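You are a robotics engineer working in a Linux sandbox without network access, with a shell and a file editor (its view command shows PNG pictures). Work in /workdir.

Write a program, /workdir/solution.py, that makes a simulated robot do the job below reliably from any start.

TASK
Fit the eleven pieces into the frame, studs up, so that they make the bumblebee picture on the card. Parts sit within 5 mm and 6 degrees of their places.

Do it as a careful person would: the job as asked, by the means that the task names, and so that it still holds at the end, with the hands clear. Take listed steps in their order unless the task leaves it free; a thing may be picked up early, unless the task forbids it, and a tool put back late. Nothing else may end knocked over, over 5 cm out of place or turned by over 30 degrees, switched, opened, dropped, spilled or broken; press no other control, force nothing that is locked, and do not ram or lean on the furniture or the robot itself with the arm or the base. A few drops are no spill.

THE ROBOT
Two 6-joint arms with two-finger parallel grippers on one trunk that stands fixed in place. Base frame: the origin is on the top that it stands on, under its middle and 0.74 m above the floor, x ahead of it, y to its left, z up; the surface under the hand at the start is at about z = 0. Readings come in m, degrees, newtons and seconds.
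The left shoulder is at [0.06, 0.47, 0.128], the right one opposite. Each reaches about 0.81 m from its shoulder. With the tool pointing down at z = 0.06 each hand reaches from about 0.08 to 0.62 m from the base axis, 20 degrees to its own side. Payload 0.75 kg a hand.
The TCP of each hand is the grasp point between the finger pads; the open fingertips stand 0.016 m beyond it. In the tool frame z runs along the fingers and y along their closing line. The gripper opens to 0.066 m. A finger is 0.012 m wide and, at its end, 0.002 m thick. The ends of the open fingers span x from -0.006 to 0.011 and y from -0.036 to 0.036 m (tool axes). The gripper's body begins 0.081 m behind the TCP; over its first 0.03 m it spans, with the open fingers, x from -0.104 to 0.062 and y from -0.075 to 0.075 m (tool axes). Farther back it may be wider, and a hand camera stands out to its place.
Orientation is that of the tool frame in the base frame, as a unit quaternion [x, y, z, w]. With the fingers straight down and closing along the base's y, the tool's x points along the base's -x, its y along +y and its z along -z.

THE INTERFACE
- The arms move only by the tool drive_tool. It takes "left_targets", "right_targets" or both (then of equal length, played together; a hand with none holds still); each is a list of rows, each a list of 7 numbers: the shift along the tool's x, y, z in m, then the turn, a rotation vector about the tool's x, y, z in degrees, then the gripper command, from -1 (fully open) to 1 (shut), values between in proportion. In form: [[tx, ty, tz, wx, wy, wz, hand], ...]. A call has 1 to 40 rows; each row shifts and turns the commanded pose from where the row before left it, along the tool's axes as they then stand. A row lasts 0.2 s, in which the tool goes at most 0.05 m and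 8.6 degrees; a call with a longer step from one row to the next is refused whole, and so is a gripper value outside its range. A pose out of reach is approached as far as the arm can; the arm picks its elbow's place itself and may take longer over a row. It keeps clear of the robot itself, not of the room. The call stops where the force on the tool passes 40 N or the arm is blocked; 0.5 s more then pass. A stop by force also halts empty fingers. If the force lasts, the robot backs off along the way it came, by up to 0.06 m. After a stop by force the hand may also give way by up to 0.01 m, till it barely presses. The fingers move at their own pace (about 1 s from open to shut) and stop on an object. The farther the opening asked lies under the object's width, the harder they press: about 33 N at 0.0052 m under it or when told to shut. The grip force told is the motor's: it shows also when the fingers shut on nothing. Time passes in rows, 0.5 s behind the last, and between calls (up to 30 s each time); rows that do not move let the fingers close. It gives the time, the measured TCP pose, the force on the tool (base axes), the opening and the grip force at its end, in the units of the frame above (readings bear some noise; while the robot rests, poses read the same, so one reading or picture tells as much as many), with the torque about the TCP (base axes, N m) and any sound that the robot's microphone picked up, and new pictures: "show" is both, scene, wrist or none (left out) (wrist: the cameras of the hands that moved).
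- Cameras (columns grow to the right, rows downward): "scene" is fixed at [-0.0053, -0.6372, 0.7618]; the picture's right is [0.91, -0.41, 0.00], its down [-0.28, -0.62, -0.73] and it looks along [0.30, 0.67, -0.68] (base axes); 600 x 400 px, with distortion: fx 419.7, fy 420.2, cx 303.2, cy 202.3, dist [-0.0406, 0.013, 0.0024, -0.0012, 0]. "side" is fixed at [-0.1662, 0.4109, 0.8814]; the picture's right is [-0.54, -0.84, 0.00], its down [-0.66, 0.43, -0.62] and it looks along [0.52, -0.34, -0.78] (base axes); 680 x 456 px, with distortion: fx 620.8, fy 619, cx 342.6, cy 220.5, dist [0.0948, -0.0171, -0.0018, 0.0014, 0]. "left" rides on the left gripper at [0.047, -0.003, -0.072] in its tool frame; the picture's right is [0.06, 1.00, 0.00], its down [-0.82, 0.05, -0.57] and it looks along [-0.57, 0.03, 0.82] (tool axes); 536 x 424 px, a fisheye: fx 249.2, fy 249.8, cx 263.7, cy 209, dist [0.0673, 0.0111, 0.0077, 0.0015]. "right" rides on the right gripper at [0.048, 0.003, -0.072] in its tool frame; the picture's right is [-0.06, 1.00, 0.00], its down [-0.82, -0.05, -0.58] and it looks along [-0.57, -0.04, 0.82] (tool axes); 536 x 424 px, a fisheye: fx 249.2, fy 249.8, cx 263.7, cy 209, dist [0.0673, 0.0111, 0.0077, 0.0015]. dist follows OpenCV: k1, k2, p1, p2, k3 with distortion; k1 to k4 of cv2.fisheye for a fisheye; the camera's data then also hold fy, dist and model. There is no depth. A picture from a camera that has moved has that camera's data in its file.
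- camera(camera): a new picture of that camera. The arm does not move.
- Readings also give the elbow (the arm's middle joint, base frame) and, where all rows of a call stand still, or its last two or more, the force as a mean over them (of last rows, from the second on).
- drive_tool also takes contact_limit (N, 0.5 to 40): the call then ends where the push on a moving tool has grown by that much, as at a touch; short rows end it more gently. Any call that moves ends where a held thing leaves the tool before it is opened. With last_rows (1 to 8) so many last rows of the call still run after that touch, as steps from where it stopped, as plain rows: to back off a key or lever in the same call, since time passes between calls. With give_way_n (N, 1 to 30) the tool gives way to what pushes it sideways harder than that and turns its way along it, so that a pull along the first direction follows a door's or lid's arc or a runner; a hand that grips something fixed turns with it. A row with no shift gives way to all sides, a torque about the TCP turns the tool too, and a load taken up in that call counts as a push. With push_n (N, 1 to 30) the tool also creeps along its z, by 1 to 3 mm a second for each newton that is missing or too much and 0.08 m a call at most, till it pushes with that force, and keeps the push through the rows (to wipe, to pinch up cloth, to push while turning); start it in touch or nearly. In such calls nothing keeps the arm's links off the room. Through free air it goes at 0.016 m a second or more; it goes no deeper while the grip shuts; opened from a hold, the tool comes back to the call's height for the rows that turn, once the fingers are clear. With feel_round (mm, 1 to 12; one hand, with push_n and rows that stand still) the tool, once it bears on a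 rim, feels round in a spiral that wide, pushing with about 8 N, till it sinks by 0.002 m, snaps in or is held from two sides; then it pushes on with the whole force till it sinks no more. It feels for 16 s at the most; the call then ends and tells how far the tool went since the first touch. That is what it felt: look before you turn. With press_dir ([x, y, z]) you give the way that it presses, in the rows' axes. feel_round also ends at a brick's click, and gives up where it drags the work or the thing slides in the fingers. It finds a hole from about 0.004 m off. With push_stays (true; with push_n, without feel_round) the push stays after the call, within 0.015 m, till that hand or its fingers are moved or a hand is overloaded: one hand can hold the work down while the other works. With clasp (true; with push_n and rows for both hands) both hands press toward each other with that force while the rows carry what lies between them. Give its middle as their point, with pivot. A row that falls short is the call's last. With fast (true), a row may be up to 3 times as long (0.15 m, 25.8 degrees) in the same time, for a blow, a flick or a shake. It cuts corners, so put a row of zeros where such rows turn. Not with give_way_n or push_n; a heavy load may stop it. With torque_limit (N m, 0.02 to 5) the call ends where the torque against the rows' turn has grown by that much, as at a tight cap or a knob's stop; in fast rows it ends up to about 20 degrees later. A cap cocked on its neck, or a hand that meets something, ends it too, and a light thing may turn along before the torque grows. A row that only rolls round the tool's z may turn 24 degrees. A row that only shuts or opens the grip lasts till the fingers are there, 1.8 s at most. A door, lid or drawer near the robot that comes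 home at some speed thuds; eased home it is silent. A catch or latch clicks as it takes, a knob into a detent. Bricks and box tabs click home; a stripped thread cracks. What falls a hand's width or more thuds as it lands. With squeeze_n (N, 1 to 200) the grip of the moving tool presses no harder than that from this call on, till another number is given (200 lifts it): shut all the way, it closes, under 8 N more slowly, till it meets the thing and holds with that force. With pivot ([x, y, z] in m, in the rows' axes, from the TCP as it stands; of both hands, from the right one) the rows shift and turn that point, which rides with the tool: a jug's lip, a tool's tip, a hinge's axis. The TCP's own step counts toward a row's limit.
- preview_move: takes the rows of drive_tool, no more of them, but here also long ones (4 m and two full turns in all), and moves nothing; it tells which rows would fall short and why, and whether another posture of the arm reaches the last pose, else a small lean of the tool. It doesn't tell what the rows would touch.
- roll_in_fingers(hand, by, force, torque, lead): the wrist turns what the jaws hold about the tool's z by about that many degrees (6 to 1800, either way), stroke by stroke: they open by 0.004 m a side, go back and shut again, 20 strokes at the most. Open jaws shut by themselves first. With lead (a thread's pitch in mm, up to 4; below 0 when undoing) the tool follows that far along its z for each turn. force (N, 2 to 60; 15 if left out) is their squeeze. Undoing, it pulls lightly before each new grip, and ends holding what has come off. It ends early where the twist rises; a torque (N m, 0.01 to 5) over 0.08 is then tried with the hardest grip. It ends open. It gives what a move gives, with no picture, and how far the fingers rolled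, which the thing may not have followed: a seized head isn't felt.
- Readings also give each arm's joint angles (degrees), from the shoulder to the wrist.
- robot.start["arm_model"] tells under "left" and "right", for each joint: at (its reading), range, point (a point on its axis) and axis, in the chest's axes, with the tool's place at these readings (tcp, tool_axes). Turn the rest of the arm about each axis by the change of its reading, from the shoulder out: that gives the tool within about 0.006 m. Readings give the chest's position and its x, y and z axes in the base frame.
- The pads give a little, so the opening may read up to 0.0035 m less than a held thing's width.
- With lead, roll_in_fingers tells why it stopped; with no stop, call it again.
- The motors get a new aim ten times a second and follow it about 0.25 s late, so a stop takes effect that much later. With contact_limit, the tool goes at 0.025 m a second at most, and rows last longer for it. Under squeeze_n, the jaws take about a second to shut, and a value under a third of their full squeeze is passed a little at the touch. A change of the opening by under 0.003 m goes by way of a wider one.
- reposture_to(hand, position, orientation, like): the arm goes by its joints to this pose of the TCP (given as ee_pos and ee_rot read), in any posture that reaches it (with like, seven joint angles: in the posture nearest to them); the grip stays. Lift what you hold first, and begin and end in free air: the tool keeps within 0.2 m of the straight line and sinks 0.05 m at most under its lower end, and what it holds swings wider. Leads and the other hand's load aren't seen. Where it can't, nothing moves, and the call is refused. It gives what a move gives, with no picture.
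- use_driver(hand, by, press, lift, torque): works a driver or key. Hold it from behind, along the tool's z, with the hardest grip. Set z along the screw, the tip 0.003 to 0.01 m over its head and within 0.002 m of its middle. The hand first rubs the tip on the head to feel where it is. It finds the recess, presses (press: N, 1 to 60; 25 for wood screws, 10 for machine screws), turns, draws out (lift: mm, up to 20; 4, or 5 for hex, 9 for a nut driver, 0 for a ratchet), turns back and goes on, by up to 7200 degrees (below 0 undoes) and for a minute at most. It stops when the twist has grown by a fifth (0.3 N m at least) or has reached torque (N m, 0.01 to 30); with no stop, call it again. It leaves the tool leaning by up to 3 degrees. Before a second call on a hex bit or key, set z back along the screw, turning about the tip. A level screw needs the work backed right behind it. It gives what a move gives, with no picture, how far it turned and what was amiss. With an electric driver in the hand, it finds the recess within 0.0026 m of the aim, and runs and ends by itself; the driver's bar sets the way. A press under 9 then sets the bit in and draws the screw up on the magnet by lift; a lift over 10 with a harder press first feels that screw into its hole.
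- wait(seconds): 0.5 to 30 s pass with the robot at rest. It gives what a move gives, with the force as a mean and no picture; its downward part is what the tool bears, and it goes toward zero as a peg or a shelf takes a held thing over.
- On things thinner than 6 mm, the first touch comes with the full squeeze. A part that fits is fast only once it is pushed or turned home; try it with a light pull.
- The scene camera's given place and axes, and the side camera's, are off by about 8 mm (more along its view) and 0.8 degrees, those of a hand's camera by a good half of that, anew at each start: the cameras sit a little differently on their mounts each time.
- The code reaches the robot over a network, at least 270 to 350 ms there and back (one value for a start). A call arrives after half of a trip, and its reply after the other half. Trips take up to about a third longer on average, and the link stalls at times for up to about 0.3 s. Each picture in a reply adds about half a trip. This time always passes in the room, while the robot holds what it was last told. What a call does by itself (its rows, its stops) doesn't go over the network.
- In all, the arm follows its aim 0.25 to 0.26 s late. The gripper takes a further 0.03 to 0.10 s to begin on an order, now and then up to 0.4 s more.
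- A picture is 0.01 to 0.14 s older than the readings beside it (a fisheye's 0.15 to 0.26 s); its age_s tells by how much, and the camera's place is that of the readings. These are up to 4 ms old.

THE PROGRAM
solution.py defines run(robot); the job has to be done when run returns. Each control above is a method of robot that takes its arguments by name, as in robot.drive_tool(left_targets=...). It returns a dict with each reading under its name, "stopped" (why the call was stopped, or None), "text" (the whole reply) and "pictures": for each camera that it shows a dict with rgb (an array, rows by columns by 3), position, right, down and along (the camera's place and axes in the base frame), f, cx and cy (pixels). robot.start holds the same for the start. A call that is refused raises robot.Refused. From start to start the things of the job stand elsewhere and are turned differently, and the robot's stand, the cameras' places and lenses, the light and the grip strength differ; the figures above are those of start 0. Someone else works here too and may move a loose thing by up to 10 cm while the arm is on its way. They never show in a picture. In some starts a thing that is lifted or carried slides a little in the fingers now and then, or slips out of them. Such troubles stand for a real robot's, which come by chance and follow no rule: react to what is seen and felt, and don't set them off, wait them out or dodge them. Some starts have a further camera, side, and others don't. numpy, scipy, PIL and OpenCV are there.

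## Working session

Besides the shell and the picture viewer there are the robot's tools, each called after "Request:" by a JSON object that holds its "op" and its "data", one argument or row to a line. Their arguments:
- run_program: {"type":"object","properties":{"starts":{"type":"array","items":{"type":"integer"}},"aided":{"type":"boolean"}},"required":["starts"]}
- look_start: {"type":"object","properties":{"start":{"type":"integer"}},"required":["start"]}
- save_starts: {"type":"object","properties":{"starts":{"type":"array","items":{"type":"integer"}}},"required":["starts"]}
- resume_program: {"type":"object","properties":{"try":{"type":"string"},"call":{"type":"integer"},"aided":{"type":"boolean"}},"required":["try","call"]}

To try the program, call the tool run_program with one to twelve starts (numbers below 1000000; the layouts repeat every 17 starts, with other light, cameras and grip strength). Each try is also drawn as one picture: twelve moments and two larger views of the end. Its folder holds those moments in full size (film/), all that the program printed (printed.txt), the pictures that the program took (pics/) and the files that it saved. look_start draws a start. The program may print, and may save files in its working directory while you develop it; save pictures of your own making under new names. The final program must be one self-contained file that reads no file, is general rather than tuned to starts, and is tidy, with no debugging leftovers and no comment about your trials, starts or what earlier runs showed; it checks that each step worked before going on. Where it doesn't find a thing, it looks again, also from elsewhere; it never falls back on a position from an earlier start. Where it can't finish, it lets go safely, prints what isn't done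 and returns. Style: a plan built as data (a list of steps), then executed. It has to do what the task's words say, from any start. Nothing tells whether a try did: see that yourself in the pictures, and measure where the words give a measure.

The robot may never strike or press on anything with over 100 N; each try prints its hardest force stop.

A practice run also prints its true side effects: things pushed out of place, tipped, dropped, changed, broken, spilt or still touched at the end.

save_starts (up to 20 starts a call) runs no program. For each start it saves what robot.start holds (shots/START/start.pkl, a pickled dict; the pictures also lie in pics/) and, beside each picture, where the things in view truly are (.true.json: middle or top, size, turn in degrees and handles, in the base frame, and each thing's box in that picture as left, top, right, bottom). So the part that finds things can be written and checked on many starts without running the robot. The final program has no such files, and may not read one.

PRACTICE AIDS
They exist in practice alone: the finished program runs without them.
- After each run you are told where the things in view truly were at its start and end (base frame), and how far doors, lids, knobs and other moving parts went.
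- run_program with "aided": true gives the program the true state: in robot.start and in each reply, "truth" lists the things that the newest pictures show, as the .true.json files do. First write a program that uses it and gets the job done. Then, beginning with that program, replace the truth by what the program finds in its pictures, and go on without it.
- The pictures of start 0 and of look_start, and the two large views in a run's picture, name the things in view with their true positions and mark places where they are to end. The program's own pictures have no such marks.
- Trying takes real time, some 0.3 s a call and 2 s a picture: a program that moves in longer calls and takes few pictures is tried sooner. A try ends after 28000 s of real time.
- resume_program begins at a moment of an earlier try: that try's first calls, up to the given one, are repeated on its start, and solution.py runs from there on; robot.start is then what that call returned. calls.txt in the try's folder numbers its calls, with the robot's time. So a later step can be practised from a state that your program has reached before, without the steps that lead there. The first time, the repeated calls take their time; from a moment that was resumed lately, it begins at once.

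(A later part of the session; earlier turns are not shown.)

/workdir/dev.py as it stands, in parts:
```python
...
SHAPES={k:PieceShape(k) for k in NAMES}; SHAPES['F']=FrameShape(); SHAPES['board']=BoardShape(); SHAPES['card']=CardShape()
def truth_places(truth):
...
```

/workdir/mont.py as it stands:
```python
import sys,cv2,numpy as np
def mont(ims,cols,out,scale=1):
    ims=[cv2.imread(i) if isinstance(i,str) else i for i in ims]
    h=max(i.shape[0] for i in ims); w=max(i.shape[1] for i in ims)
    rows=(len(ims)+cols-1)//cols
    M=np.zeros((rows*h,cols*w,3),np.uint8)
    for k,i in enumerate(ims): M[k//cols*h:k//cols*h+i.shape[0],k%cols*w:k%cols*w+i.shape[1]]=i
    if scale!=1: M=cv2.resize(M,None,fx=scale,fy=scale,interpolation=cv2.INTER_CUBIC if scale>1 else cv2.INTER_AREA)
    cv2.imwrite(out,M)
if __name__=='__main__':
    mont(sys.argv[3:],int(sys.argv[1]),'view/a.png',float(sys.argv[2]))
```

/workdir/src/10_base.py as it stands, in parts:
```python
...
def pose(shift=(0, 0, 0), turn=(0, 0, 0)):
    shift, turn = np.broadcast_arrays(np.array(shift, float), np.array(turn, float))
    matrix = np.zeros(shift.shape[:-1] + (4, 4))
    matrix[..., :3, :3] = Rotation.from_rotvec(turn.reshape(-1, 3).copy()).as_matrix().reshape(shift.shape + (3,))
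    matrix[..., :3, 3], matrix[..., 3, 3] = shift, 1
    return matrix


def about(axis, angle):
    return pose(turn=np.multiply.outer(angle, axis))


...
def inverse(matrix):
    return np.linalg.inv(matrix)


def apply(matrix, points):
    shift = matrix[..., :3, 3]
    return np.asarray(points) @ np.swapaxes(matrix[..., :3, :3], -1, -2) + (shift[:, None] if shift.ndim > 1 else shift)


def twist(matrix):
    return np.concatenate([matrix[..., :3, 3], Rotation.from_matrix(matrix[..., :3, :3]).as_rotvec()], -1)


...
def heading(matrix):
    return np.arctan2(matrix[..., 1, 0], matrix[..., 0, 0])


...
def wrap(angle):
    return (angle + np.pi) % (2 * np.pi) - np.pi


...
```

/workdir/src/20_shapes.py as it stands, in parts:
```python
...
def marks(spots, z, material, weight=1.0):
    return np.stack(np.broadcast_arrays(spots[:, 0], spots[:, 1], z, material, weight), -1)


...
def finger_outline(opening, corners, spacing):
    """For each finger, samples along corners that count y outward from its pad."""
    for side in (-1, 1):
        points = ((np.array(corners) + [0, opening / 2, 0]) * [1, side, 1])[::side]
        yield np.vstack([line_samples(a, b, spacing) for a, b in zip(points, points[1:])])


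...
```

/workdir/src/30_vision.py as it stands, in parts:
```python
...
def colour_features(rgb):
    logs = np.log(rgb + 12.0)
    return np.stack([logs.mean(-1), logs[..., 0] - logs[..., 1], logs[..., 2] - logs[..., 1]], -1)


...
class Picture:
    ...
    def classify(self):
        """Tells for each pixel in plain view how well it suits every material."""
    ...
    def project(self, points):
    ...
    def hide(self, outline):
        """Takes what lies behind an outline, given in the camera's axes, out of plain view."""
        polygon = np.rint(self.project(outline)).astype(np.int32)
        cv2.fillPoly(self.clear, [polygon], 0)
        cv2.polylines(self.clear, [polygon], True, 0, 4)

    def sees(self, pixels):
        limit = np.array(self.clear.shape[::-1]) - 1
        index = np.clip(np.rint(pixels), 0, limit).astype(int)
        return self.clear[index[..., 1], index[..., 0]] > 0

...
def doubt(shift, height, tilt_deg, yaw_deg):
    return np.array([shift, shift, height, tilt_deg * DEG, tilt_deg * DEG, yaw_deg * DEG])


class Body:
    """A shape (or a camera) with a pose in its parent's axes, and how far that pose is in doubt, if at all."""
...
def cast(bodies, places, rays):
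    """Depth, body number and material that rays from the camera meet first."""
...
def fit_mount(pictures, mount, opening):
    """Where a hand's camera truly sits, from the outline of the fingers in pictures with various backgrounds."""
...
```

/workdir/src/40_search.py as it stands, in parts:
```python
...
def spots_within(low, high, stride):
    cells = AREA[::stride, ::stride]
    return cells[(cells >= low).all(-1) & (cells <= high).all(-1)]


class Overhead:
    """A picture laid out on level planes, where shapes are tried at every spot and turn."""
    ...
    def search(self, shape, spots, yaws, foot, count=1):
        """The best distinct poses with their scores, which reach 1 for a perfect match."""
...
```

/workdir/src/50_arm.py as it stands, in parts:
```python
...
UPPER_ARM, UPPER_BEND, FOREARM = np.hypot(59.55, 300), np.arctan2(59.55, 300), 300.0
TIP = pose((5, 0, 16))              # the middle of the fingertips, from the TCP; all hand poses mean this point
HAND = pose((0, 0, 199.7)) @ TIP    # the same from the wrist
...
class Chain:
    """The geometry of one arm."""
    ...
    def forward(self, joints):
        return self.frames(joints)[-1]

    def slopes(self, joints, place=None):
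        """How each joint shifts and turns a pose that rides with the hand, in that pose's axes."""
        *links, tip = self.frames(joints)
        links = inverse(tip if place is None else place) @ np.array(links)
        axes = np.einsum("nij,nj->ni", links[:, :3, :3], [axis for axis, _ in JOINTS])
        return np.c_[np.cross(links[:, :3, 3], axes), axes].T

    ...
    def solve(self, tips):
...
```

View /workdir/view/a.png

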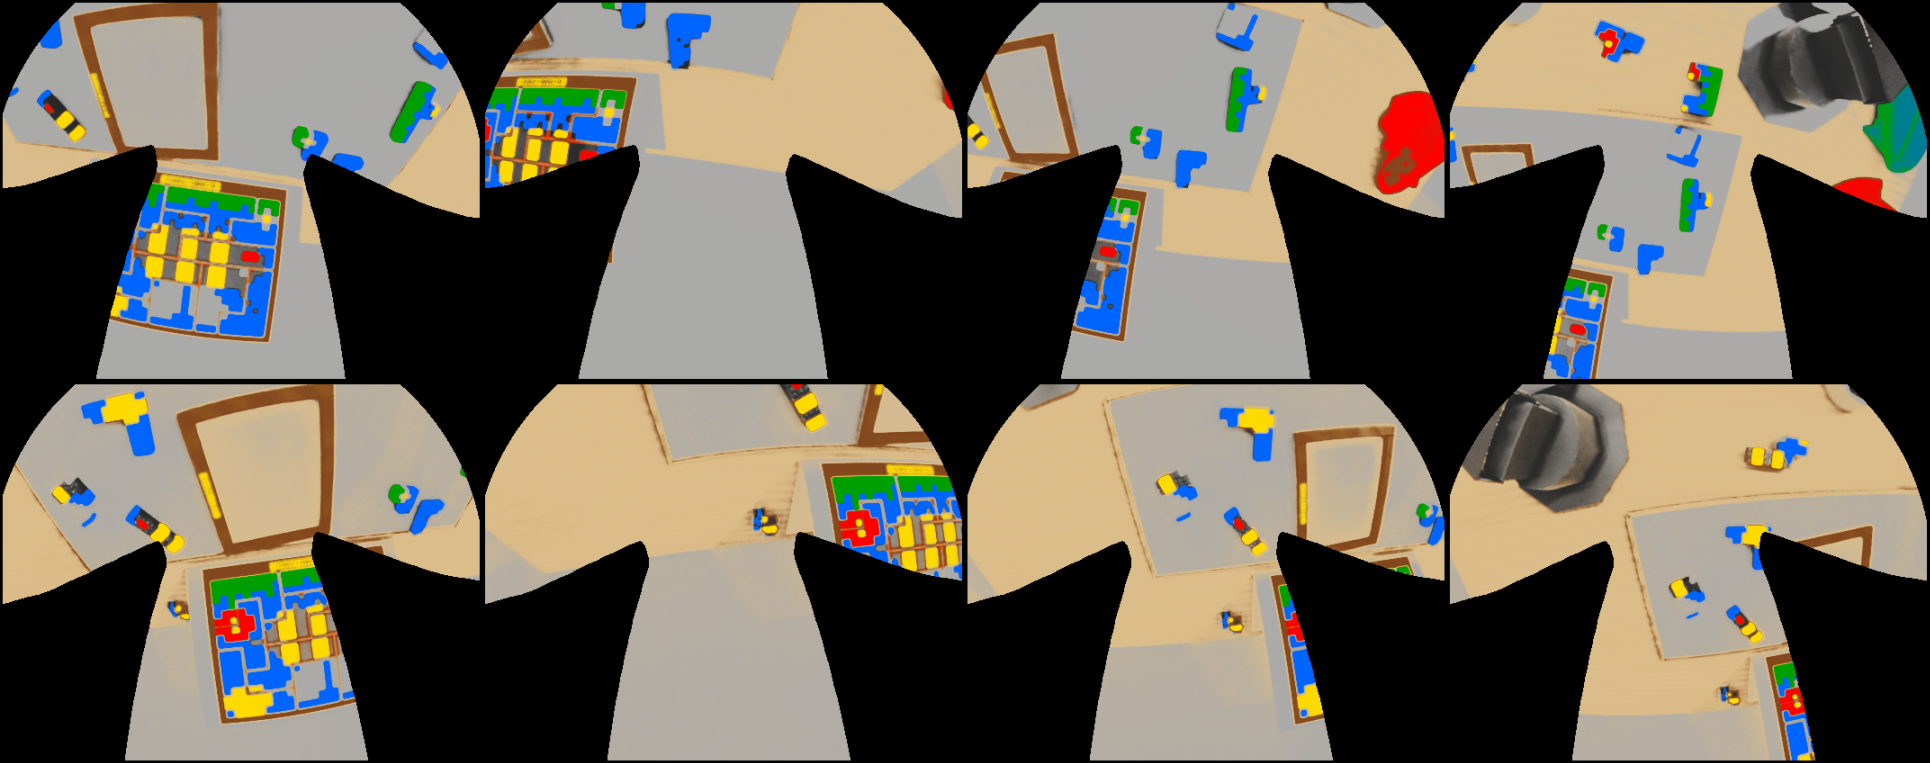

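```bash
cd /workdir; cat > t11.py <<'E'
from dev import *
from scipy.optimize import least_squares
import os
f=sys.argv[1]
log=pickle.load(open(f,'rb')); OUT=[]
st=log[0]['start']
class R: start=st
TR=truth_places(sum((e['truth'] for e in log[::-1] if e.get('truth')),[]))
for s in ('right','left'):
    a=Arm(R,s)
    L=[e for e in log if e['tag']=='survey' and e['side']==s]
    m,q=fit_mount([Picture(e['pic']) for e in L],L[0]['given_mount'],66.)
    err=np.zeros(6)
    for e in [e for e in log if e.get('side')==s and 'pic' in e]:
        TR.update(truth_places(e['truth']))
        p=Picture(e['pic']); read=a.solve(p.given@inverse(e['given_mount'])); eye=a.forward(read+err)@m
        for o in finger_outline(66,FINGER_COVER,4): p.hide(apply(inverse(m),o[:,:3]))
        p.classify(); O=Overhead(p,eye); U=[];P=[]
        for k in [*NAMES,'F']:
            c=TR[k][:3,3]
            if not p.sees(p.project(apply(inverse(eye),c))): continue
            r=O.search(SHAPES[k],spots_within(c[:2]-60,c[:2]+60,1),heading(TR[k])+np.arange(-12,13,3)*DEG,c[2])
            if r[0][0]>(.6 if k!='F' else .25): U.append(p.project(apply(inverse(eye)@r[0][1],SHAPES[k].marks[::5,:3]))); P.append(apply(TR[k],SHAPES[k].marks[::5,:3]))
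        if not U: continue
        U,P=np.vstack(U),np.vstack(P)
        x=least_squares(lambda x:np.r_[(p.project(apply(inverse(a.forward(read+x)@m),P))-U).ravel()/5,(x-err)/(3*DEG)],err).x
        cam=Body(None,a.forward(read+x)@m,np.diag(doubt(20,20,4,4)**2))
        bodies=[Body(SHAPES[k],TR[k],doubt(.3,.2,.05,.3)) for k in [*NAMES,'F']]
        c=fit(p,cam,bodies,{b:b.place for b in [cam]+bodies},(8,5,3,0,0,0))
        if c[:,1].sum()<.5*c[:,0].sum(): print(s,e['tag'],'bad',c.sum(0)); continue
        err=wrap(a.solve(cam.place@inverse(m))-read)
        print(s[0],'%-7s'%e['tag'],np.round(read/DEG).astype(int),err/DEG,(a.forward(read+err)-a.forward(read))[:3,3].round(1),c.sum(0))
        OUT.append(dict(f=f,side=s,tag=e['tag'],read=read,err=err,eye=cam.place,mount=m,pic=e['pic'],places={k:b.place for k,b in zip([*NAMES,'F'],bodies)},TR=dict(TR),counts=c,cov=cam.covariance))
pickle.dump(OUT,open(os.path.dirname(f)+'/lab.pkl','wb'))
E
export OMP_NUM_THREADS=1 OPENBLAS_NUM_THREADS=1; ls runs/00[78]*/log.pkl | xargs -P2 -I{} sh -c 'python3 t11.py {} > {}.txt 2>&1'; cat runs/007_start16/log.pkl.txt runs/008_start8/log.pkl.txt; grep -c bad runs/00[78]*/log.pkl.txt
```

```text
r survey  [ 46 -23 103   9 108  49] [ 0.38 -1.69  1.72  0.41 -3.23  4.11] [-0.4  4.7 -3.4] [641. 590.]
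r survey  [ 40 -11  92  -1  99  39] [ 0.81 -1.65  1.91  0.01 -3.24  4.58] [-0.7  5.3 -1.2] [818. 764.]
r survey  [ 62  13  72 -11  89  62] [ 0.94 -0.98  1.35 -0.24 -2.97  4.87] [-3.2  8.5  1.5] [940. 876.]
r over F  [55 12 96  0 49  4] [ 1.53 -0.84  0.65 -1.12 -2.42  6.2 ] [-5.5 10.3  6.4] [556. 466.]
r over F  [  55   12   97    0   49 -105] [ 1.03 -0.99  1.48  0.06 -3.1   4.68] [-5.6  7.5  3.4] [607. 571.]
r over F  [ 55  17  87   0  63 -56] [ 1.2  -0.98  1.06 -0.15 -2.69  5.06] [-5.6  9.3  4.3] [605. 502.]
r over F  [54 18 87  0 63 97] [ 0.7  -1.36  1.98 -0.08 -3.59  4.5 ] [-2.3  6.4  3.1] [607. 511.]
r near F  [54 20 92  0 55 97] [ 0.76 -1.14  1.67 -0.12 -3.38  4.6 ] [-2.4  7.1  3.3] [509. 404.]
r over C  [  30   -3  114    0   70 -140] [ 0.6  -1.54  2.07  0.51 -3.11  4.21] [-2.2  4.4 -1.2] [556. 515.]
r near C  [  30    0  119    0   61 -140] [ 0.43 -1.48  2.25  0.92 -3.51  3.77] [-2.3  4.6 -1.6] [477. 442.]
r over L  [ 53  -1 111   0  70 -50] [ 1.24 -0.98  1.35  0.35 -3.31  4.8 ] [-4.1  9.3 -0.8] [750. 691.]
r near L  [ 53   3 115   0  62 -50] [ 1.15 -0.84  1.29  0.43 -3.4   4.66] [-3.6  9.4 -0.9] [636. 595.]
l survey  [-46 -23 103  -9 108 -49] [-1.79 -1.36  1.35  0.13 -3.1  -6.73] [-2.4 -7.4 -3.1] [895. 868.]
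l survey  [-40 -11  91   1  99 -39] [-1.67 -1.67  2.02  0.64 -3.27 -6.48] [-2.2 -6.9 -1.6] [802. 777.]
l survey  [-29 -12 101  12  70 -31] [ 0.81 -2.83  3.67 -1.2  -4.84 -4.04] [-1.5  0.1 -0.3] [242. 198.]
l survey  [-62  14  70  10  90 -62] [-1.59 -1.08  2.28  1.1  -3.52 -6.64] [-5.2 -8.9 -2.2] [757. 721.]
l over F  [-59  23  80   0  55   3] [-1.13 -0.4   1.08  1.14 -2.94 -6.57] [-4.  -8.6  0.9] [575. 463.]
l over F  [ -58   23   82    0   54 -105] [-1.16 -0.57  1.67  1.64 -3.39 -6.88] [-2.9 -6.9 -0.3] [591. 465.]
l over F  [-58  29  69   0  69 -56] [-0.93 -0.68  1.71  0.85 -3.46 -6.11] [-2.4 -8.1 -0.8] [498. 445.]
l over F  [-59  29  69   0  69  97] [-1.16 -0.15  0.58  0.64 -2.05 -6.33] [-5.3 -8.4 -0.4] [599. 534.]
l near F  [-59  31  74   0  62  97] [-1.1  -0.15  0.66  0.7  -2.19 -6.4 ] [-4.8 -7.9 -0.6] [487. 445.]
l over H  [ -25   19   85    0   76 -140] [-0.55 -0.95  1.89  0.36 -2.92 -5.75] [ 0.8 -3.2 -2. ] [340. 322.]
l near H  [ -25   20   90    0   69 -140] [-0.65 -0.99  2.    0.62 -3.12 -6.02] [ 0.5 -3.1 -1.8] [350. 339.]
l over S  [-43 -20 131   0  70 -50] [-1.16 -1.4   1.47  0.05 -3.09 -6.29] [-0.3 -6.4 -1.5] [418. 411.]
l near S  [-44 -17 137   0  60 -51] [-1.75 -0.93  1.23  0.64 -3.   -7.2 ] [-0.4 -7.3 -1.7] [381. 378.]
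l over B  [ -25  -10  121    0   69 -108] [-0.87 -1.32  1.72  0.46 -2.96 -5.99] [ 0.9 -3.4 -1.5] [546. 534.]
l near B  [ -25   -6  126    0   60 -108] [-1.01 -1.19  1.68  0.69 -3.   -6.39] [ 0.8 -3.5 -1.3] [417. 409.]
r survey  [ 46 -23 103   9 108  49] [-4.32  0.09 -0.03  3.41  2.63 -3.6 ] [-2.4 -7.4  4. ] [768. 722.]
r survey  [ 40 -11  91  -1  99  40] [-3.72  1.22 -1.58  4.2   3.01 -2.6 ] [-0.5 -5.2  2.5] [589. 549.]
r survey  [ 29 -12 102 -13  69  31] [-3.23  1.56 -1.44  4.78  2.2  -2.27] [ 0.4 -4.9 -6.2] [120. 114.]
r survey  [ 62  14  71 -11  90  62] [-3.31  0.14 -0.59  4.2   2.74 -2.05] [  3.9 -13.3  -0.6] [497. 473.]
r over F  [64 13 95  0 50  4] [-3.06 -0.   -0.55  5.53  2.82 -2.55] [  5.1 -10.    0.7] [469. 428.]
r over F  [  65   13   97   -1   49 -105] [-3.44  0.28 -0.77  6.85  3.98 -3.8 ] [  3.5 -12.4  -2.3] [663. 607.]
r over F  [ 65  18  86   0  63 -56] [-3.2   0.15 -0.88  5.87  3.58 -2.77] [  2.3 -10.5   1.8] [548. 526.]
r over F  [64 18 86  0 63 97] [-2.79 -0.01 -0.4   3.85  3.31 -1.6 ] [  4.7 -13.4   0.7] [423. 390.]
r near F  [64 20 92 -1 54 98] [-2.73 -0.05 -0.45  3.75  3.28 -1.36] [  5.8 -13.2   0.8] [273. 235.]
r over T  [  61    4  106    0   70 -140] [-3.6   0.36 -0.74  5.12  4.15 -2.93] [ -2.3 -11.4   2.1] [603. 536.]
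r near T  [  61    6  111   -1   62 -140] [-3.59  0.5  -0.82  5.28  4.17 -3.14] [ -1.9 -11.3   1.1] [537. 461.]
r over O  [ 37  -7 119   0  69 -50] [-3.89  1.2  -1.15  5.62  2.8  -3.38] [-2.9 -2.1  0.2] [887. 837.]
r near O  [ 37  -5 124   0  60 -50] [-3.83  1.28 -1.32  5.77  2.89 -3.57] [-2.2 -2.1  0. ] [787. 735.]
l survey  [-47 -23 103  -9 108 -49] [-2.13 -0.56  0.7   2.94 -2.46 -1.29] [ 5.2 -2.1 -4.1] [951. 926.]
l survey  [-40 -12  92   1  99 -40] [-2.22 -0.97  1.24  3.3  -2.56 -1.41] [ 3.5 -2.  -0.9] [566. 549.]
l survey  [-62  14  71  10  90 -62] [-1.75 -0.19  0.6   3.16 -2.28 -1.02] [ 1.5 -7.6  1.3] [718. 688.]
l over F  [-63  10 100   0  48   4] [-2.1   0.14 -0.13  3.47 -1.96 -1.41] [ -3.6 -10.4   2.7] [604. 528.]
l over F  [ -62   10  101    0   48 -105] [-1.87 -0.29  0.76  3.53 -2.47 -1.5 ] [-3.3 -6.9  1.2] [437. 405.]
l over F  [-62  15  91   0  61 -55] [-1.84  0.07  0.31  3.34 -2.39 -1.12] [-0.6 -8.5 -0.3] [530. 495.]
l over F  [-63  15  91   0  61  97] [-2.5   0.61 -0.83  3.41 -0.83 -1.71] [ -5.4 -10.9   1.2] [669. 614.]
l near F  [-63  17  96   0  54  97] [-2.53  0.45 -0.55  3.52 -1.07 -1.86] [ -6.3 -10.9   0.9] [628. 580.]
l over H  [ -28    5  105    0   71 -140] [-2.4  -0.68  1.31  4.04 -1.95 -1.88] [-0.  -1.5 -1.7] [320. 317.]
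l near H  [ -28    7  110    0   63 -140] [-2.24 -0.75  1.48  3.92 -2.26 -1.78] [-0.4 -1.6 -1.8] [252. 250.]
l over P  [-61 -14 126   0  69 -50] [-1.95 -0.12  0.25  2.8  -2.36 -1.12] [ 4.2 -6.4 -0.6] [423. 401.]
l near P  [-62 -11 132   1  59 -51] [-2.37 -0.03  0.39  3.17 -2.57 -1.59] [ 2.6 -7.1 -1.3] [335. 325.]
l over B  [ -29  -16  127    0   69 -108] [-2.36 -0.85  1.07  3.69 -1.89 -1.68] [ 2.5  1.  -1.2] [307. 304.]
l near B  [ -29  -12  133    0   59 -108] [-2.24 -0.75  1.06  3.62 -1.97 -1.56] [ 2.2  0.3 -1.2] [308. 307.]
runs/007_start16/log.pkl.txt:0
runs/007_start2/log.pkl.txt:0
runs/008_start10/log.pkl.txt:1
runs/008_start13/log.pkl.txt:0
runs/008_start14/log.pkl.txt:0
runs/008_start5/log.pkl.txt:0
runs/008_start8/log.pkl.txt:0
runs/008_start9/log.pkl.txt:0
```

```bash
cd /workdir; cat > t12.py <<'E'
from dev import *
A={'left':Chain((60,470,128)),'right':Chain((60,-470,128))}
res={k:[] for k in ('joint','world','waist','tool')}; allm=[]
for n,f in enumerate(sorted(glob.glob('runs/00[78]*/lab.pkl'))):
    D=pickle.load(open(f,'rb'))
    for s,a in A.items():
        L=[e for e in D if e['side']==s and e['counts'][:,1].sum()>280]
        E={k:[] for k in res}; W={k:[] for k in res}
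        for e in L:
            rd=a.forward(e['read']); tr=a.forward(e['read']+e['err'])
            w=np.r_[(tr-rd)[:3,3],twist(tr@inverse(rd))[3:]]; Rw=np.kron(np.eye(2),about(Z,e['read'][0])[:3,:3]); Rt=np.kron(np.eye(2),rd[:3,:3])
            for k,M in (('joint',a.slopes(e['read']+e['err']/2,pose(rd[:3,3]))),('world',np.eye(6)),('waist',Rw),('tool',Rt)): E[k].append(w); W[k].append(M)
            if n in (0,5) : print(s[0],'%-7s'%e['tag'],np.round(e['read']/DEG).astype(int),(Rw.T@w)*[1,1,1,57.3,57.3,57.3])
        sc=np.array([1,1,1,57.3*2,57.3*2,57.3*2])
        for k in res:
            M=np.vstack([m*sc[:,None] for m in W[k]]); y=(np.array(E[k])*sc).ravel(); x=np.linalg.lstsq(M,y,rcond=None)[0]
            res[k].append((y-M@x).reshape(-1,6)/sc*[1,1,1,57.3,57.3,57.3])
            if k=='joint': allm.append(np.r_[x/DEG,np.mean(E[k],0)*[1,1,1,57.3,57.3,57.3]])
for k in res: print(k,np.vstack(res[k]).std(0))
print(np.array(allm)); print(np.sqrt((np.array(allm)**2).mean(0)))
E
python3 t12.py
```

```text
l survey  [-46 -23 103  -9 108 -49] [ 3.71 -6.78 -3.08  0.83 -2.07  5.32]
l survey  [-40 -11  91   1  99 -39] [ 2.7  -6.69 -1.59  0.33 -3.06  4.85]
l survey  [-62  14  70  10  90 -62] [ 5.43 -8.75 -2.16  0.31 -3.53  4.31]
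l over F  [-59  23  80   0  55   3] [ 5.27 -7.84  0.91 -1.5  -2.29  4.63]
l over F  [ -58   23   82    0   54 -105] [ 4.3  -6.08 -0.33 -1.1  -2.33  4.74]
l over F  [-58  29  69   0  69 -56] [ 5.64 -6.26 -0.83 -0.73 -2.43  4.86]
l over F  [-59  29  69   0  69  97] [ 4.5  -8.82 -0.41 -0.83 -1.65  4.89]
l near F  [-59  31  74   0  62  97] [ 4.33 -8.17 -0.64 -0.83 -1.68  4.93]
l over H  [ -25   19   85    0   76 -140] [ 2.09 -2.6  -2.04  0.24 -2.    5.1 ]
l near H  [ -25   20   90    0   69 -140] [ 1.78 -2.55 -1.84  0.41 -2.16  5.13]
l over S  [-43 -20 131   0  70 -50] [ 4.16 -4.89 -1.47 -0.13 -3.01  5.12]
l near S  [-44 -17 137   0  60 -51] [ 4.77 -5.54 -1.72  0.28 -2.77  5.09]
l over B  [ -25  -10  121    0   69 -108] [ 2.25 -2.68 -1.51  0.26 -2.62  4.93]
l near B  [ -25   -6  126    0   60 -108] [ 2.24 -2.84 -1.34  0.4  -2.56  5.01]
r survey  [ 46 -23 103   9 108  49] [ 3.15  3.58 -3.43  0.01 -2.53 -4.09]
r survey  [ 40 -11  92  -1  99  39] [ 2.87  4.52 -1.21  0.2  -3.04 -3.71]
r survey  [ 62  13  72 -11  89  62] [ 6.    6.81  1.49  0.36 -3.45 -3.27]
r over F  [55 12 96  0 49  4] [ 5.21 10.42  6.42  1.43 -2.62 -3.79]
r over F  [  55   12   97    0   49 -105] [ 2.93  8.86  3.4   1.92 -2.61 -3.29]
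r over F  [ 55  17  87   0  63 -56] [ 4.47  9.93  4.31  1.14 -2.6  -3.66]
r over F  [54 18 87  0 63 97] [ 3.84  5.58  3.12  1.02 -2.95 -3.66]
r near F  [54 20 92  0 55 97] [ 4.34  6.08  3.25  1.06 -2.86 -3.64]
r over C  [  30   -3  114    0   70 -140] [ 0.3   4.93 -1.19  0.54 -2.56 -3.8 ]
r near C  [  30    0  119    0   61 -140] [ 0.35  5.1  -1.62  0.91 -2.73 -3.81]
r over L  [ 53  -1 111   0  70 -50] [ 4.91  8.88 -0.79  0.5  -2.93 -3.69]
r near L  [ 53   3 115   0  62 -50] [ 5.32  8.56 -0.9   0.54 -2.93 -3.72]
l survey  [-47 -23 103  -9 108 -49] [-4.94 -0.83  2.79 -4.29  0.47  0.39]
l survey  [-40 -11  92   1  99 -39] [-5.16 -1.77  0.29 -4.2   0.38  0.67]
l survey  [-62  13  71  11  89 -61] [-8.03  1.65 -1.2  -4.17  0.47  1.17]
l over F  [-66  10  99   0  48   3] [-4.82  1.17  1.69 -4.02  0.66  2.79]
l over F  [ -66   10  100    0   48 -105] [-6.83  4.7   0.02 -3.54  0.85  2.94]
l over F  [-65  16  90   0  61 -56] [-5.73  2.9   1.19 -4.01  0.6   2.43]
l over F  [-67  16  90   0  62  97] [-7.53 -0.41  1.23 -4.65  1.55  2.37]
l near F  [-67  18  95  -1  54  97] [-5.99  1.02  2.81 -4.62  1.99  2.69]
l over H  [ -39    0  110    0   70 -140] [-4.56 -0.29 -0.01 -3.72  1.52  2.71]
l near H  [ -38    3  115    0   62 -140] [-4.51  0.58  0.39 -3.47  1.5   3.3 ]
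l over S  [-70  -8 119   0  69 -50] [-6.09 -1.69  1.68 -3.94  0.36  2.76]
l near S  [-70  -5 125   0  60 -50] [-5.21 -1.41  0.89 -3.59  0.51  3.27]
l over M  [ -46   16   87    0   76 -109] [-5.1   1.21  1.31 -3.62  1.1   2.17]
l near M  [ -45   19   92    0   69 -109] [-4.69  1.76  0.82 -3.51  1.27  2.65]
r survey  [ 47 -23 104   9 108  49] [-0.41  3.22 -1.84  1.8  -1.74  2.14]
r survey  [ 40 -11  91  -1  99  40] [ 0.06  2.8  -1.03  1.41 -1.2   2.22]
r survey  [ 62  13  71 -10  89  61] [ 0.06  2.75 -0.27  1.03 -0.51  2.01]
r over F  [ 66   9 100   0  48   3] [ 0.78  3.04  2.93  0.78 -1.11  1.03]
r over F  [  67    9  102   -1   47 -105] [-1.11  3.5   0.23  1.43 -0.36  1.3 ]
r over F  [ 67  14  92   0  61 -55] [ 0.1   4.83  1.65  1.63 -0.74  1.47]
r over F  [65 15 92  0 61 97] [-0.19  1.43  0.79  0.61 -0.59  1.23]
r near F  [65 17 97  1 54 97] [ 0.27  0.86  0.7   0.54 -0.48  0.96]
r over L  [  58  -28  136    0   71 -140] [-1.47  5.97 -1.5   2.11  0.07  1.39]
r near L  [  59  -24  143   -1   62 -140] [-1.54  5.8  -1.45  1.93  0.05  1.07]
r over T  [ 46   5 103   0  72 -50] [-0.35  4.93 -1.43  2.36 -1.1   1.41]
r near T  [ 46   9 108   0  64 -50] [-0.36  4.62 -1.2   2.28 -1.13  1.16]
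joint [2.26 1.9  1.15 0.45 0.61 0.2 ]
world [2.48 2.36 1.58 0.7  0.64 0.59]
waist [2.36 2.28 1.58 0.49 0.56 0.59]
tool [3.04 4.39 1.54 1.62 1.95 0.64]
[[-0.82 -0.51  1.1   0.2  -2.56 -5.87 -1.92 -6.41 -1.29 -1.69 -1.49  4.92]
 [ 0.88 -1.17  1.51  0.16 -3.11  4.6  -3.16  7.23  1.07  2.61 -1.19 -3.68]
 [-1.16  0.98 -0.68  4.44  0.77  0.59  5.82  3.36 -3.2   3.79 -2.58 -2.59]
 [-1.74 -0.88  1.14  4.98 -0.9  -1.59 -4.68  1.39  0.69  3.54  3.19 -1.42]
 [-0.05  0.25 -0.43  1.5   0.63  1.55  3.23  3.9   0.31  1.27 -0.17 -1.98]
 [ 0.5  -0.4   0.65 -0.18 -1.41  1.38 -1.77  4.31  0.31  0.72 -1.06 -0.82]
 [-0.16 -0.67  1.19 -0.85 -1.89  1.02 -2.7  -3.18 -1.01 -1.61 -0.45 -0.95]
 [ 0.37 -0.19  0.61 -0.67 -1.07  0.18  0.44  1.21 -1.5   0.04 -0.78  0.34]
 [ 0.26 -1.07  1.53 -2.33 -2.45  3.96 -3.26 -4.88  0.14 -2.79 -0.58 -3.11]
 [-0.   -0.57  1.14  0.73 -1.67 -1.28 -1.14  2.69 -1.03  1.17 -0.45  1.19]
 [ 1.84 -0.47  0.43 -3.63  1.05  0.32 -2.41  4.96  0.99 -1.37  3.76  2.31]
 [-0.34 -0.58  0.8   1.77 -0.97 -2.25 -3.19  1.7  -0.2   1.43  0.78  1.45]
 [-2.07 -0.2   0.5   3.21 -2.07 -1.25  0.18 -5.61 -0.31  0.33 -3.34 -1.68]
 [-2.84  0.23 -0.53  4.09  2.9  -1.72  0.65 -9.    0.93  0.5   5.23 -1.79]
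 [-0.25 -0.05  0.32  0.72 -0.43 -2.34  0.39  0.38 -1.29  0.11 -0.22  1.84]
 [ 0.58 -0.29  0.84 -0.63 -1.71 -1.4  -0.34  2.99 -1.78  0.42 -1.52  2.08]]
[1.19 0.63 0.92 2.48 1.79 2.48 2.73 4.56 1.25 1.85 2.21 2.3 ]
```

```bash
cd /workdir; cat > t13.py <<'E'
from dev import *
A={'left':Chain((60,470,128)),'right':Chain((60,-470,128))}
sc=np.array([1,1,1,57.3*2,57.3*2,57.3*2]); R=[];T=[];DD=[];QQ=[]
for n,f in enumerate(sorted(glob.glob('runs/00[78]*/lab.pkl'))):
    D=pickle.load(open(f,'rb'))
    for s,a in A.items():
        L=[e for e in D if e['side']==s and e['counts'][:,1].sum()>280]; M=[];y=[]
        for e in L:
            rd=a.forward(e['read']); tr=a.forward(e['read']+e['err']); Rt=np.kron(np.eye(2),rd[:3,:3])
            y.append(np.r_[(tr-rd)[:3,3],twist(tr@inverse(rd))[3:]]*sc)
            M.append(np.c_[a.slopes(e['read']+e['err']/2,pose(rd[:3,3])),Rt[:,:5]]*sc[:,None])
        M=np.vstack(M); y=np.concatenate(y); x=np.linalg.lstsq(M,y,rcond=None)[0]
        r=(y-M@x).reshape(-1,6)/sc*[1,1,1,57.3,57.3,57.3]; R.append(r); T.append(x[6:]*[1,1,1,57.3,57.3]); print(s,x[:6]/DEG,T[-1],r.std(0))
        DD+=[r[i]-r[i-1] for i in range(1,len(L)) if L[i]['tag'][:4]=='near' and L[i-1]['tag'][:4]=='over']
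print(np.mean(T,0),np.std(T,0),np.vstack(R).std(0),'over->near',np.std(DD,0))
E
python3 t13.py
```

```text
left [-0.76 -0.51  0.82 -0.   -2.07 -5.73] [-0.61 -0.52  1.29  0.43 -0.52] [1.33 1.53 1.13 0.32 0.26 0.1 ]
right [ 0.86 -1.35  1.1   0.18 -2.38  4.57] [-1.96  0.54  3.28  0.05 -0.21] [0.65 0.99 0.89 0.32 0.11 0.12]
left [-1.05  0.76 -0.98  4.04  1.4   0.86] [-1.58 -0.57  3.13 -0.22 -0.59] [1.23 1.09 0.89 0.22 0.18 0.07]
right [-1.72 -0.89  1.01  4.86 -0.67 -1.51] [-1.27  0.05  0.66 -0.14 -0.72] [0.92 0.67 0.85 0.24 0.14 0.07]
left [-0.04  0.32 -0.78  1.25  1.15  1.65] [-1.17  0.4   1.3   0.38 -0.46] [1.08 1.63 1.91 0.32 0.21 0.09]
right [ 0.44 -0.55  0.01 -0.05 -0.15  1.24] [-4.74  2.05  3.97 -0.08 -0.56] [5.79 4.15 2.32 0.52 0.31 0.69]
left [-0.12 -0.78  0.78 -1.04 -1.15  1.12] [-0.98 -0.63  2.87  0.33 -0.42] [0.76 0.85 0.92 0.18 0.21 0.11]
right [ 0.38 -0.25  0.27 -0.77 -0.51  0.22] [-1.83  0.33  2.08 -0.02 -0.74] [0.36 0.42 0.78 0.16 0.22 0.08]
left [ 0.39 -0.99  1.14 -2.86 -1.74  4.25] [-2.12  0.17  1.45  0.44 -0.96] [0.94 1.34 1.54 0.27 0.31 0.09]
right [-0.06 -0.54  1.07  0.81 -1.49 -1.36] [-1.33  0.37  0.02 -0.   -0.37] [0.6  1.16 0.5  0.26 0.15 0.07]
left [ 1.84 -0.37  0.31 -3.84  1.28  0.38] [-1.69  0.09 -0.11  0.39 -0.32] [1.72 1.3  0.96 0.15 0.26 0.12]
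right [-0.33 -0.61  0.55  1.74 -0.51 -2.24] [-1.52  0.28  1.43 -0.11 -0.68] [0.41 0.5  0.72 0.15 0.07 0.07]
left [-2.03 -0.26 -0.    2.83 -1.24 -1.07] [-2.3   0.48  2.91  0.35 -0.45] [1.3  1.24 0.59 0.24 0.28 0.1 ]
right [-2.87  0.3  -0.35  4.06  2.87 -1.73] [-3.25 -0.59 -1.47 -0.35 -0.92] [2.47 1.46 1.36 0.23 0.19 0.12]
left [-0.22 -0.15 -0.03  0.38  0.15 -2.2 ] [-2.08  0.24  2.38  0.09 -0.38] [0.35 0.52 0.26 0.09 0.08 0.07]
right [ 0.61 -0.36  0.42 -0.75 -1.06 -1.35] [-1.05  0.71  2.61 -0.26 -0.85] [0.7  0.61 0.43 0.26 0.17 0.06]
[-1.84  0.21  1.74  0.08 -0.57] [0.96 0.63 1.41 0.26 0.21] [1.71 1.44 1.11 0.29 0.4  0.18] over->near [0.68 0.7  0.42 0.19 0.13 0.18]
```

```bash
cd /workdir; sed -i 's/^TIP = pose((5, 0, 16))  /TIP = pose((3, 0, 16.5))/' src/50_arm.py; cat > t14.py <<'E'
from dev import *
def rays_of(p):
    r,c=np.mgrid[0:424,0:536]; x=(c-p.data['cx'])/p.data['f']; y=(r-p.data['cy'])/p.data['fy']; d=np.hypot(x,y)+1e-9; k=p.data['dist']
    th=np.linspace(0,1.5,500); t=np.interp(d,th*(1+k[0]*th**2+k[1]*th**4+k[2]*th**6+k[3]*th**8),th)
    return np.stack([x/d*np.sin(t),y/d*np.sin(t),np.cos(t)],-1)
OUT=[]; RY=None; rng=np.random.default_rng(0)
for f in sorted(glob.glob('runs/00[78]*/lab.pkl')):
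    for e in pickle.load(open(f,'rb')):
        if e['counts'][:,1].sum()<280: continue
        p=Picture(e['pic'])
        if RY is None: RY=rays_of(p)
        for o in finger_outline(66,FINGER_COVER,4): p.hide(apply(inverse(e['mount']),o[:,:3]))
        V=inverse(e['eye']); p.hide(apply(V@e['TR']['card'],SHAPES['card'].outline)) if 'card' in e['TR'] else 0
        bodies=[Body(SHAPES[k],v) for k,v in e['places'].items()]+[Body(SHAPES['board'],e['TR']['board'])]
        ok=np.r_[e['counts'][:,1]>.7*e['counts'][:,0],True,True]
        d,o,m=cast(bodies,[V@b.place for b in bodies],RY.reshape(-1,3)); m=m.reshape(424,536).astype('u1'); o=o.reshape(m.shape)
        W=RY@e['eye'][:3,:3].T; G=e['eye'][:3,3]+W*(-e['eye'][2,3]/np.minimum(W[...,2:],-1e-3))
        tab=(m==GROUND)&(G[...,0]>200)&(G[...,0]<500)&(np.abs(G[...,1])<560); m[m==TABLE]=99; m[tab]=TABLE
        K=np.ones((3,3),'u1'); good=(cv2.erode(m,K)==cv2.dilate(m,K))&(p.clear>0)&ok[o]
        F=colour_features(cv2.GaussianBlur(p.rgb,(0,0),.7)); F[...,0]-=4.75
        S={}
        for k in range(1,12):
            v=F[good&(m==k)]
            if len(v)>20: S[k]=v[rng.choice(len(v),min(len(v),300),replace=False)]
        OUT.append(dict(f=f,side=e['side'],tag=e['tag'],S=S,all=F[p.clear>0][::97]))
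pickle.dump(OUT,open('colours.pkl','wb'))
N='GROUND BLUE GREEN RED YELLOW WHITE BLACK WOOD GOLD LINING GREY TABLE'.split()
for k in range(1,12):
    M=np.array([np.median(e['S'][k],0) for e in OUT if k in e['S']]); Wd=np.vstack([e['S'][k]-np.median(e['S'][k],0) for e in OUT if k in e['S']])
    print(N[k],len(M),M.mean(0),'between',M.std(0),'within',Wd.std(0),np.percentile(np.vstack([e['S'][k] for e in OUT if k in e['S']])[:,0],[1,10,90,99]))
for f in sorted({(e['f'],e['side']) for e in OUT}):
    print(f,*[np.median(np.vstack([e['S'][k] for e in OUT if (e['f'],e['side'])==f and k in e['S']]),0) for k in (GREY,TABLE,WOOD,BLACK)])
E
python3 t14.py
```

```text
BLUE 208 [ 0.04 -0.46  0.28] between [0.15 0.06 0.03] within [0.24 0.09 0.04] [-0.78 -0.4   0.31  0.52]
GREEN 143 [-0.25 -0.56 -0.5 ] between [0.23 0.12 0.08] within [0.25 0.1  0.08] [-1.01 -0.69  0.12  0.47]
RED 134 [-0.28  0.88 -0.09] between [0.22 0.15 0.05] within [0.21 0.12 0.09] [-1.12 -0.68  0.04  0.31]
YELLOW 198 [ 0.03  0.25 -1.31] between [0.2  0.05 0.27] within [0.25 0.05 0.37] [-0.72 -0.42  0.36  0.53]
WHITE 174 [ 0.58  0.02 -0.06] between [0.15 0.03 0.04] within [0.19 0.02 0.03] [-0.21  0.22  0.78  0.83]
BLACK 201 [-0.74 -0.01 -0.05] between [0.19 0.06 0.08] within [0.25 0.09 0.15] [-1.4  -1.11 -0.37  0.17]
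WOOD 171 [-0.11  0.26 -0.3 ] between [0.17 0.04 0.04] within [0.27 0.05 0.07] [-0.91 -0.59  0.19  0.45]
GOLD 125 [ 0.16  0.18 -0.58] between [0.18 0.04 0.08] within [0.17 0.03 0.07] [-0.42 -0.18  0.46  0.66]
LINING 166 [ 0.6   0.04 -0.12] between [0.15 0.03 0.04] within [0.13 0.01 0.01] [-0.09  0.33  0.78  0.84]
GREY 208 [ 0.32  0.03 -0.07] between [0.11 0.03 0.03] within [0.19 0.01 0.02] [-0.49 -0.01  0.47  0.62]
TABLE 196 [ 0.51  0.11 -0.23] between [0.14 0.04 0.04] within [0.12 0.01 0.02] [-0.07  0.26  0.69  0.8 ]
('runs/007_start16/lab.pkl', 'left') [ 0.19  0.02 -0.09] [ 0.5   0.1  -0.24] [-0.28  0.27 -0.33] [-0.86 -0.02 -0.07]
('runs/007_start16/lab.pkl', 'right') [ 0.29  0.08 -0.12] [ 0.49  0.16 -0.28] [-0.08  0.31 -0.35] [-0.76  0.06 -0.12]
('runs/007_start2/lab.pkl', 'left') [ 0.36 -0.01 -0.07] [ 0.53  0.08 -0.23] [-0.21  0.24 -0.32] [-0.79 -0.05 -0.05]
('runs/007_start2/lab.pkl', 'right') [ 0.36  0.02 -0.06] [ 0.47  0.1  -0.23] [-0.    0.24 -0.28] [-0.69 -0.   -0.05]
('runs/008_start10/lab.pkl', 'left') [ 0.35 -0.   -0.02] [ 0.63  0.07 -0.18] [-0.1   0.25 -0.28] [-0.64 -0.05  0.02]
('runs/008_start10/lab.pkl', 'right') [ 0.41 -0.01 -0.03] [ 0.66  0.07 -0.19] [ 0.    0.23 -0.27] [-0.69 -0.01 -0.02]
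('runs/008_start13/lab.pkl', 'left') [ 0.18  0.05 -0.08] [ 0.48  0.13 -0.23] [-0.3   0.29 -0.31] [-0.9  -0.01 -0.05]
('runs/008_start13/lab.pkl', 'right') [ 0.38  0.09 -0.1 ] [ 0.57  0.18 -0.26] [ 0.06  0.31 -0.3 ] [-0.66  0.08 -0.1 ]
('runs/008_start14/lab.pkl', 'left') [ 0.33 -0.01 -0.05] [ 0.61  0.07 -0.21] [-0.18  0.23 -0.3 ] [-0.74 -0.06 -0.03]
('runs/008_start14/lab.pkl', 'right') [ 0.4   0.03 -0.05] [ 0.57  0.11 -0.2 ] [-0.06  0.27 -0.28] [-0.68  0.02 -0.04]
('runs/008_start5/lab.pkl', 'left') [ 0.14  0.04 -0.07] [ 0.34  0.13 -0.24] [-0.33  0.29 -0.32] [-0.92 -0.01 -0.04]
('runs/008_start5/lab.pkl', 'right') [ 0.28  0.07 -0.1 ] [ 0.35  0.16 -0.28] [-0.1   0.3  -0.33] [-0.75  0.04 -0.08]
('runs/008_start8/lab.pkl', 'left') [ 0.3   0.04 -0.11] [ 0.51  0.12 -0.27] [-0.12  0.29 -0.37] [-0.8  -0.01 -0.09]
('runs/008_start8/lab.pkl', 'right') [ 0.35  0.03 -0.1 ] [ 0.43  0.11 -0.27] [-0.02  0.25 -0.32] [-0.7   0.   -0.09]
('runs/008_start9/lab.pkl', 'left') [ 0.28  0.02 -0.03] [ 0.56  0.1  -0.18] [-0.2   0.27 -0.27] [-0.75 -0.01 -0.  ]
('runs/008_start9/lab.pkl', 'right') [ 0.45  0.02 -0.08] [ 0.62  0.1  -0.24] [ 0.12  0.25 -0.3 ] [-0.58 -0.   -0.06]
```

```bash
cd /workdir; cat > t15.py <<'E'
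from dev import *
OUT=pickle.load(open('colours.pkl','rb'))
CL=[(GREY,WHITE),(TABLE,),(BLUE,),(GREEN,),(RED,),(YELLOW,),(BLACK,),(WOOD,)]
off=np.zeros((len(OUT),3))
def shares(F,C):
    s=[]
    for m,c in C:
        w=(F-m)@np.linalg.cholesky(np.linalg.inv(c)); s.append((1+(w*w).sum(-1)/8)**-5.5/np.sqrt(np.linalg.det(c)))
    s=np.stack(s,-1); return s/s.sum(-1,keepdims=True)
for it in range(3):
    C=[]
    for n,ks in enumerate(CL):
        V=np.vstack([e['S'][k]-o for e,o in zip(OUT,off) for k in ks if k in e['S']]); m=V.mean(0); c=np.cov(V.T)
        for _ in range(10):
            w=11/(8+np.einsum('ni,ij,nj->n',V-m,np.linalg.inv(c),V-m)); m=w@V/w.sum(); c=((V-m).T*w)@(V-m)/len(V)
        C.append((m,c+np.diag([.08,.025,.03])**2))
    for i,e in enumerate(OUT):
        o=np.zeros(3)
        for _ in range(3):
            s=shares(e['all']-o,C)[:,:2]; o=(s.sum(1)@e['all']-s.sum(0)@np.array([C[0][0],C[1][0]]))/s.sum()
        off[i]=o
    print(off.std(0))
N='GROUND BLUE GREEN RED YELLOW WHITE BLACK WOOD GOLD LINING GREY TABLE'.split()
for k in range(1,12): print('%-7s'%N[k],shares(np.vstack([e['S'][k]-o for e,o in zip(OUT,off) if k in e['S']]),C).mean(0))
for m,c in C:
    s=np.sqrt(np.diag(c)); r=c/np.outer(s,s); print('    ((%.2f, %.2f, %.2f), (%.2f, %.3f, %.3f), (%.1f, %.1f, %.1f)),'%(*(m+[4.75,0,0]),*s,r[0,1],r[0,2],r[1,2]))
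E
python3 t15.py
```

```text
[0.11 0.03 0.03]
[0.11 0.03 0.03]
[0.11 0.03 0.03]
BLUE    [0.   0.   0.98 0.   0.   0.   0.02 0.  ]
GREEN   [0. 0. 0. 1. 0. 0. 0. 0.]
RED     [0.   0.   0.   0.   0.99 0.   0.   0.  ]
YELLOW  [0. 0. 0. 0. 0. 1. 0. 0.]
WHITE   [0.96 0.02 0.   0.   0.   0.   0.01 0.01]
BLACK   [0.05 0.   0.02 0.   0.   0.01 0.89 0.02]
WOOD    [0.03 0.02 0.   0.   0.   0.   0.04 0.9 ]
GOLD    [0.   0.06 0.   0.   0.   0.88 0.01 0.05]
LINING  [0.83 0.16 0.   0.   0.   0.   0.01 0.  ]
GREY    [0.96 0.01 0.   0.   0.   0.   0.04 0.  ]
TABLE   [0.02 0.96 0.   0.   0.   0.   0.   0.01]
    ((5.16, 0.02, -0.06), (0.23, 0.028, 0.037), (-0.2, 0.2, -0.2)),
    ((5.27, 0.11, -0.22), (0.16, 0.030, 0.038), (-0.2, 0.2, -0.3)),
    ((4.78, -0.46, 0.28), (0.26, 0.090, 0.049), (0.0, -0.1, -0.6)),
    ((4.50, -0.57, -0.49), (0.28, 0.126, 0.093), (0.2, 0.4, 0.7)),
    ((4.51, 0.89, -0.08), (0.25, 0.164, 0.077), (-0.4, 0.3, -0.3)),
    ((4.80, 0.25, -1.37), (0.28, 0.062, 0.395), (-0.7, 0.7, -0.6)),
    ((4.02, -0.01, -0.05), (0.28, 0.072, 0.095), (-0.0, 0.1, -0.7)),
    ((4.60, 0.26, -0.30), (0.26, 0.053, 0.071), (-0.1, 0.2, -0.7)),
```

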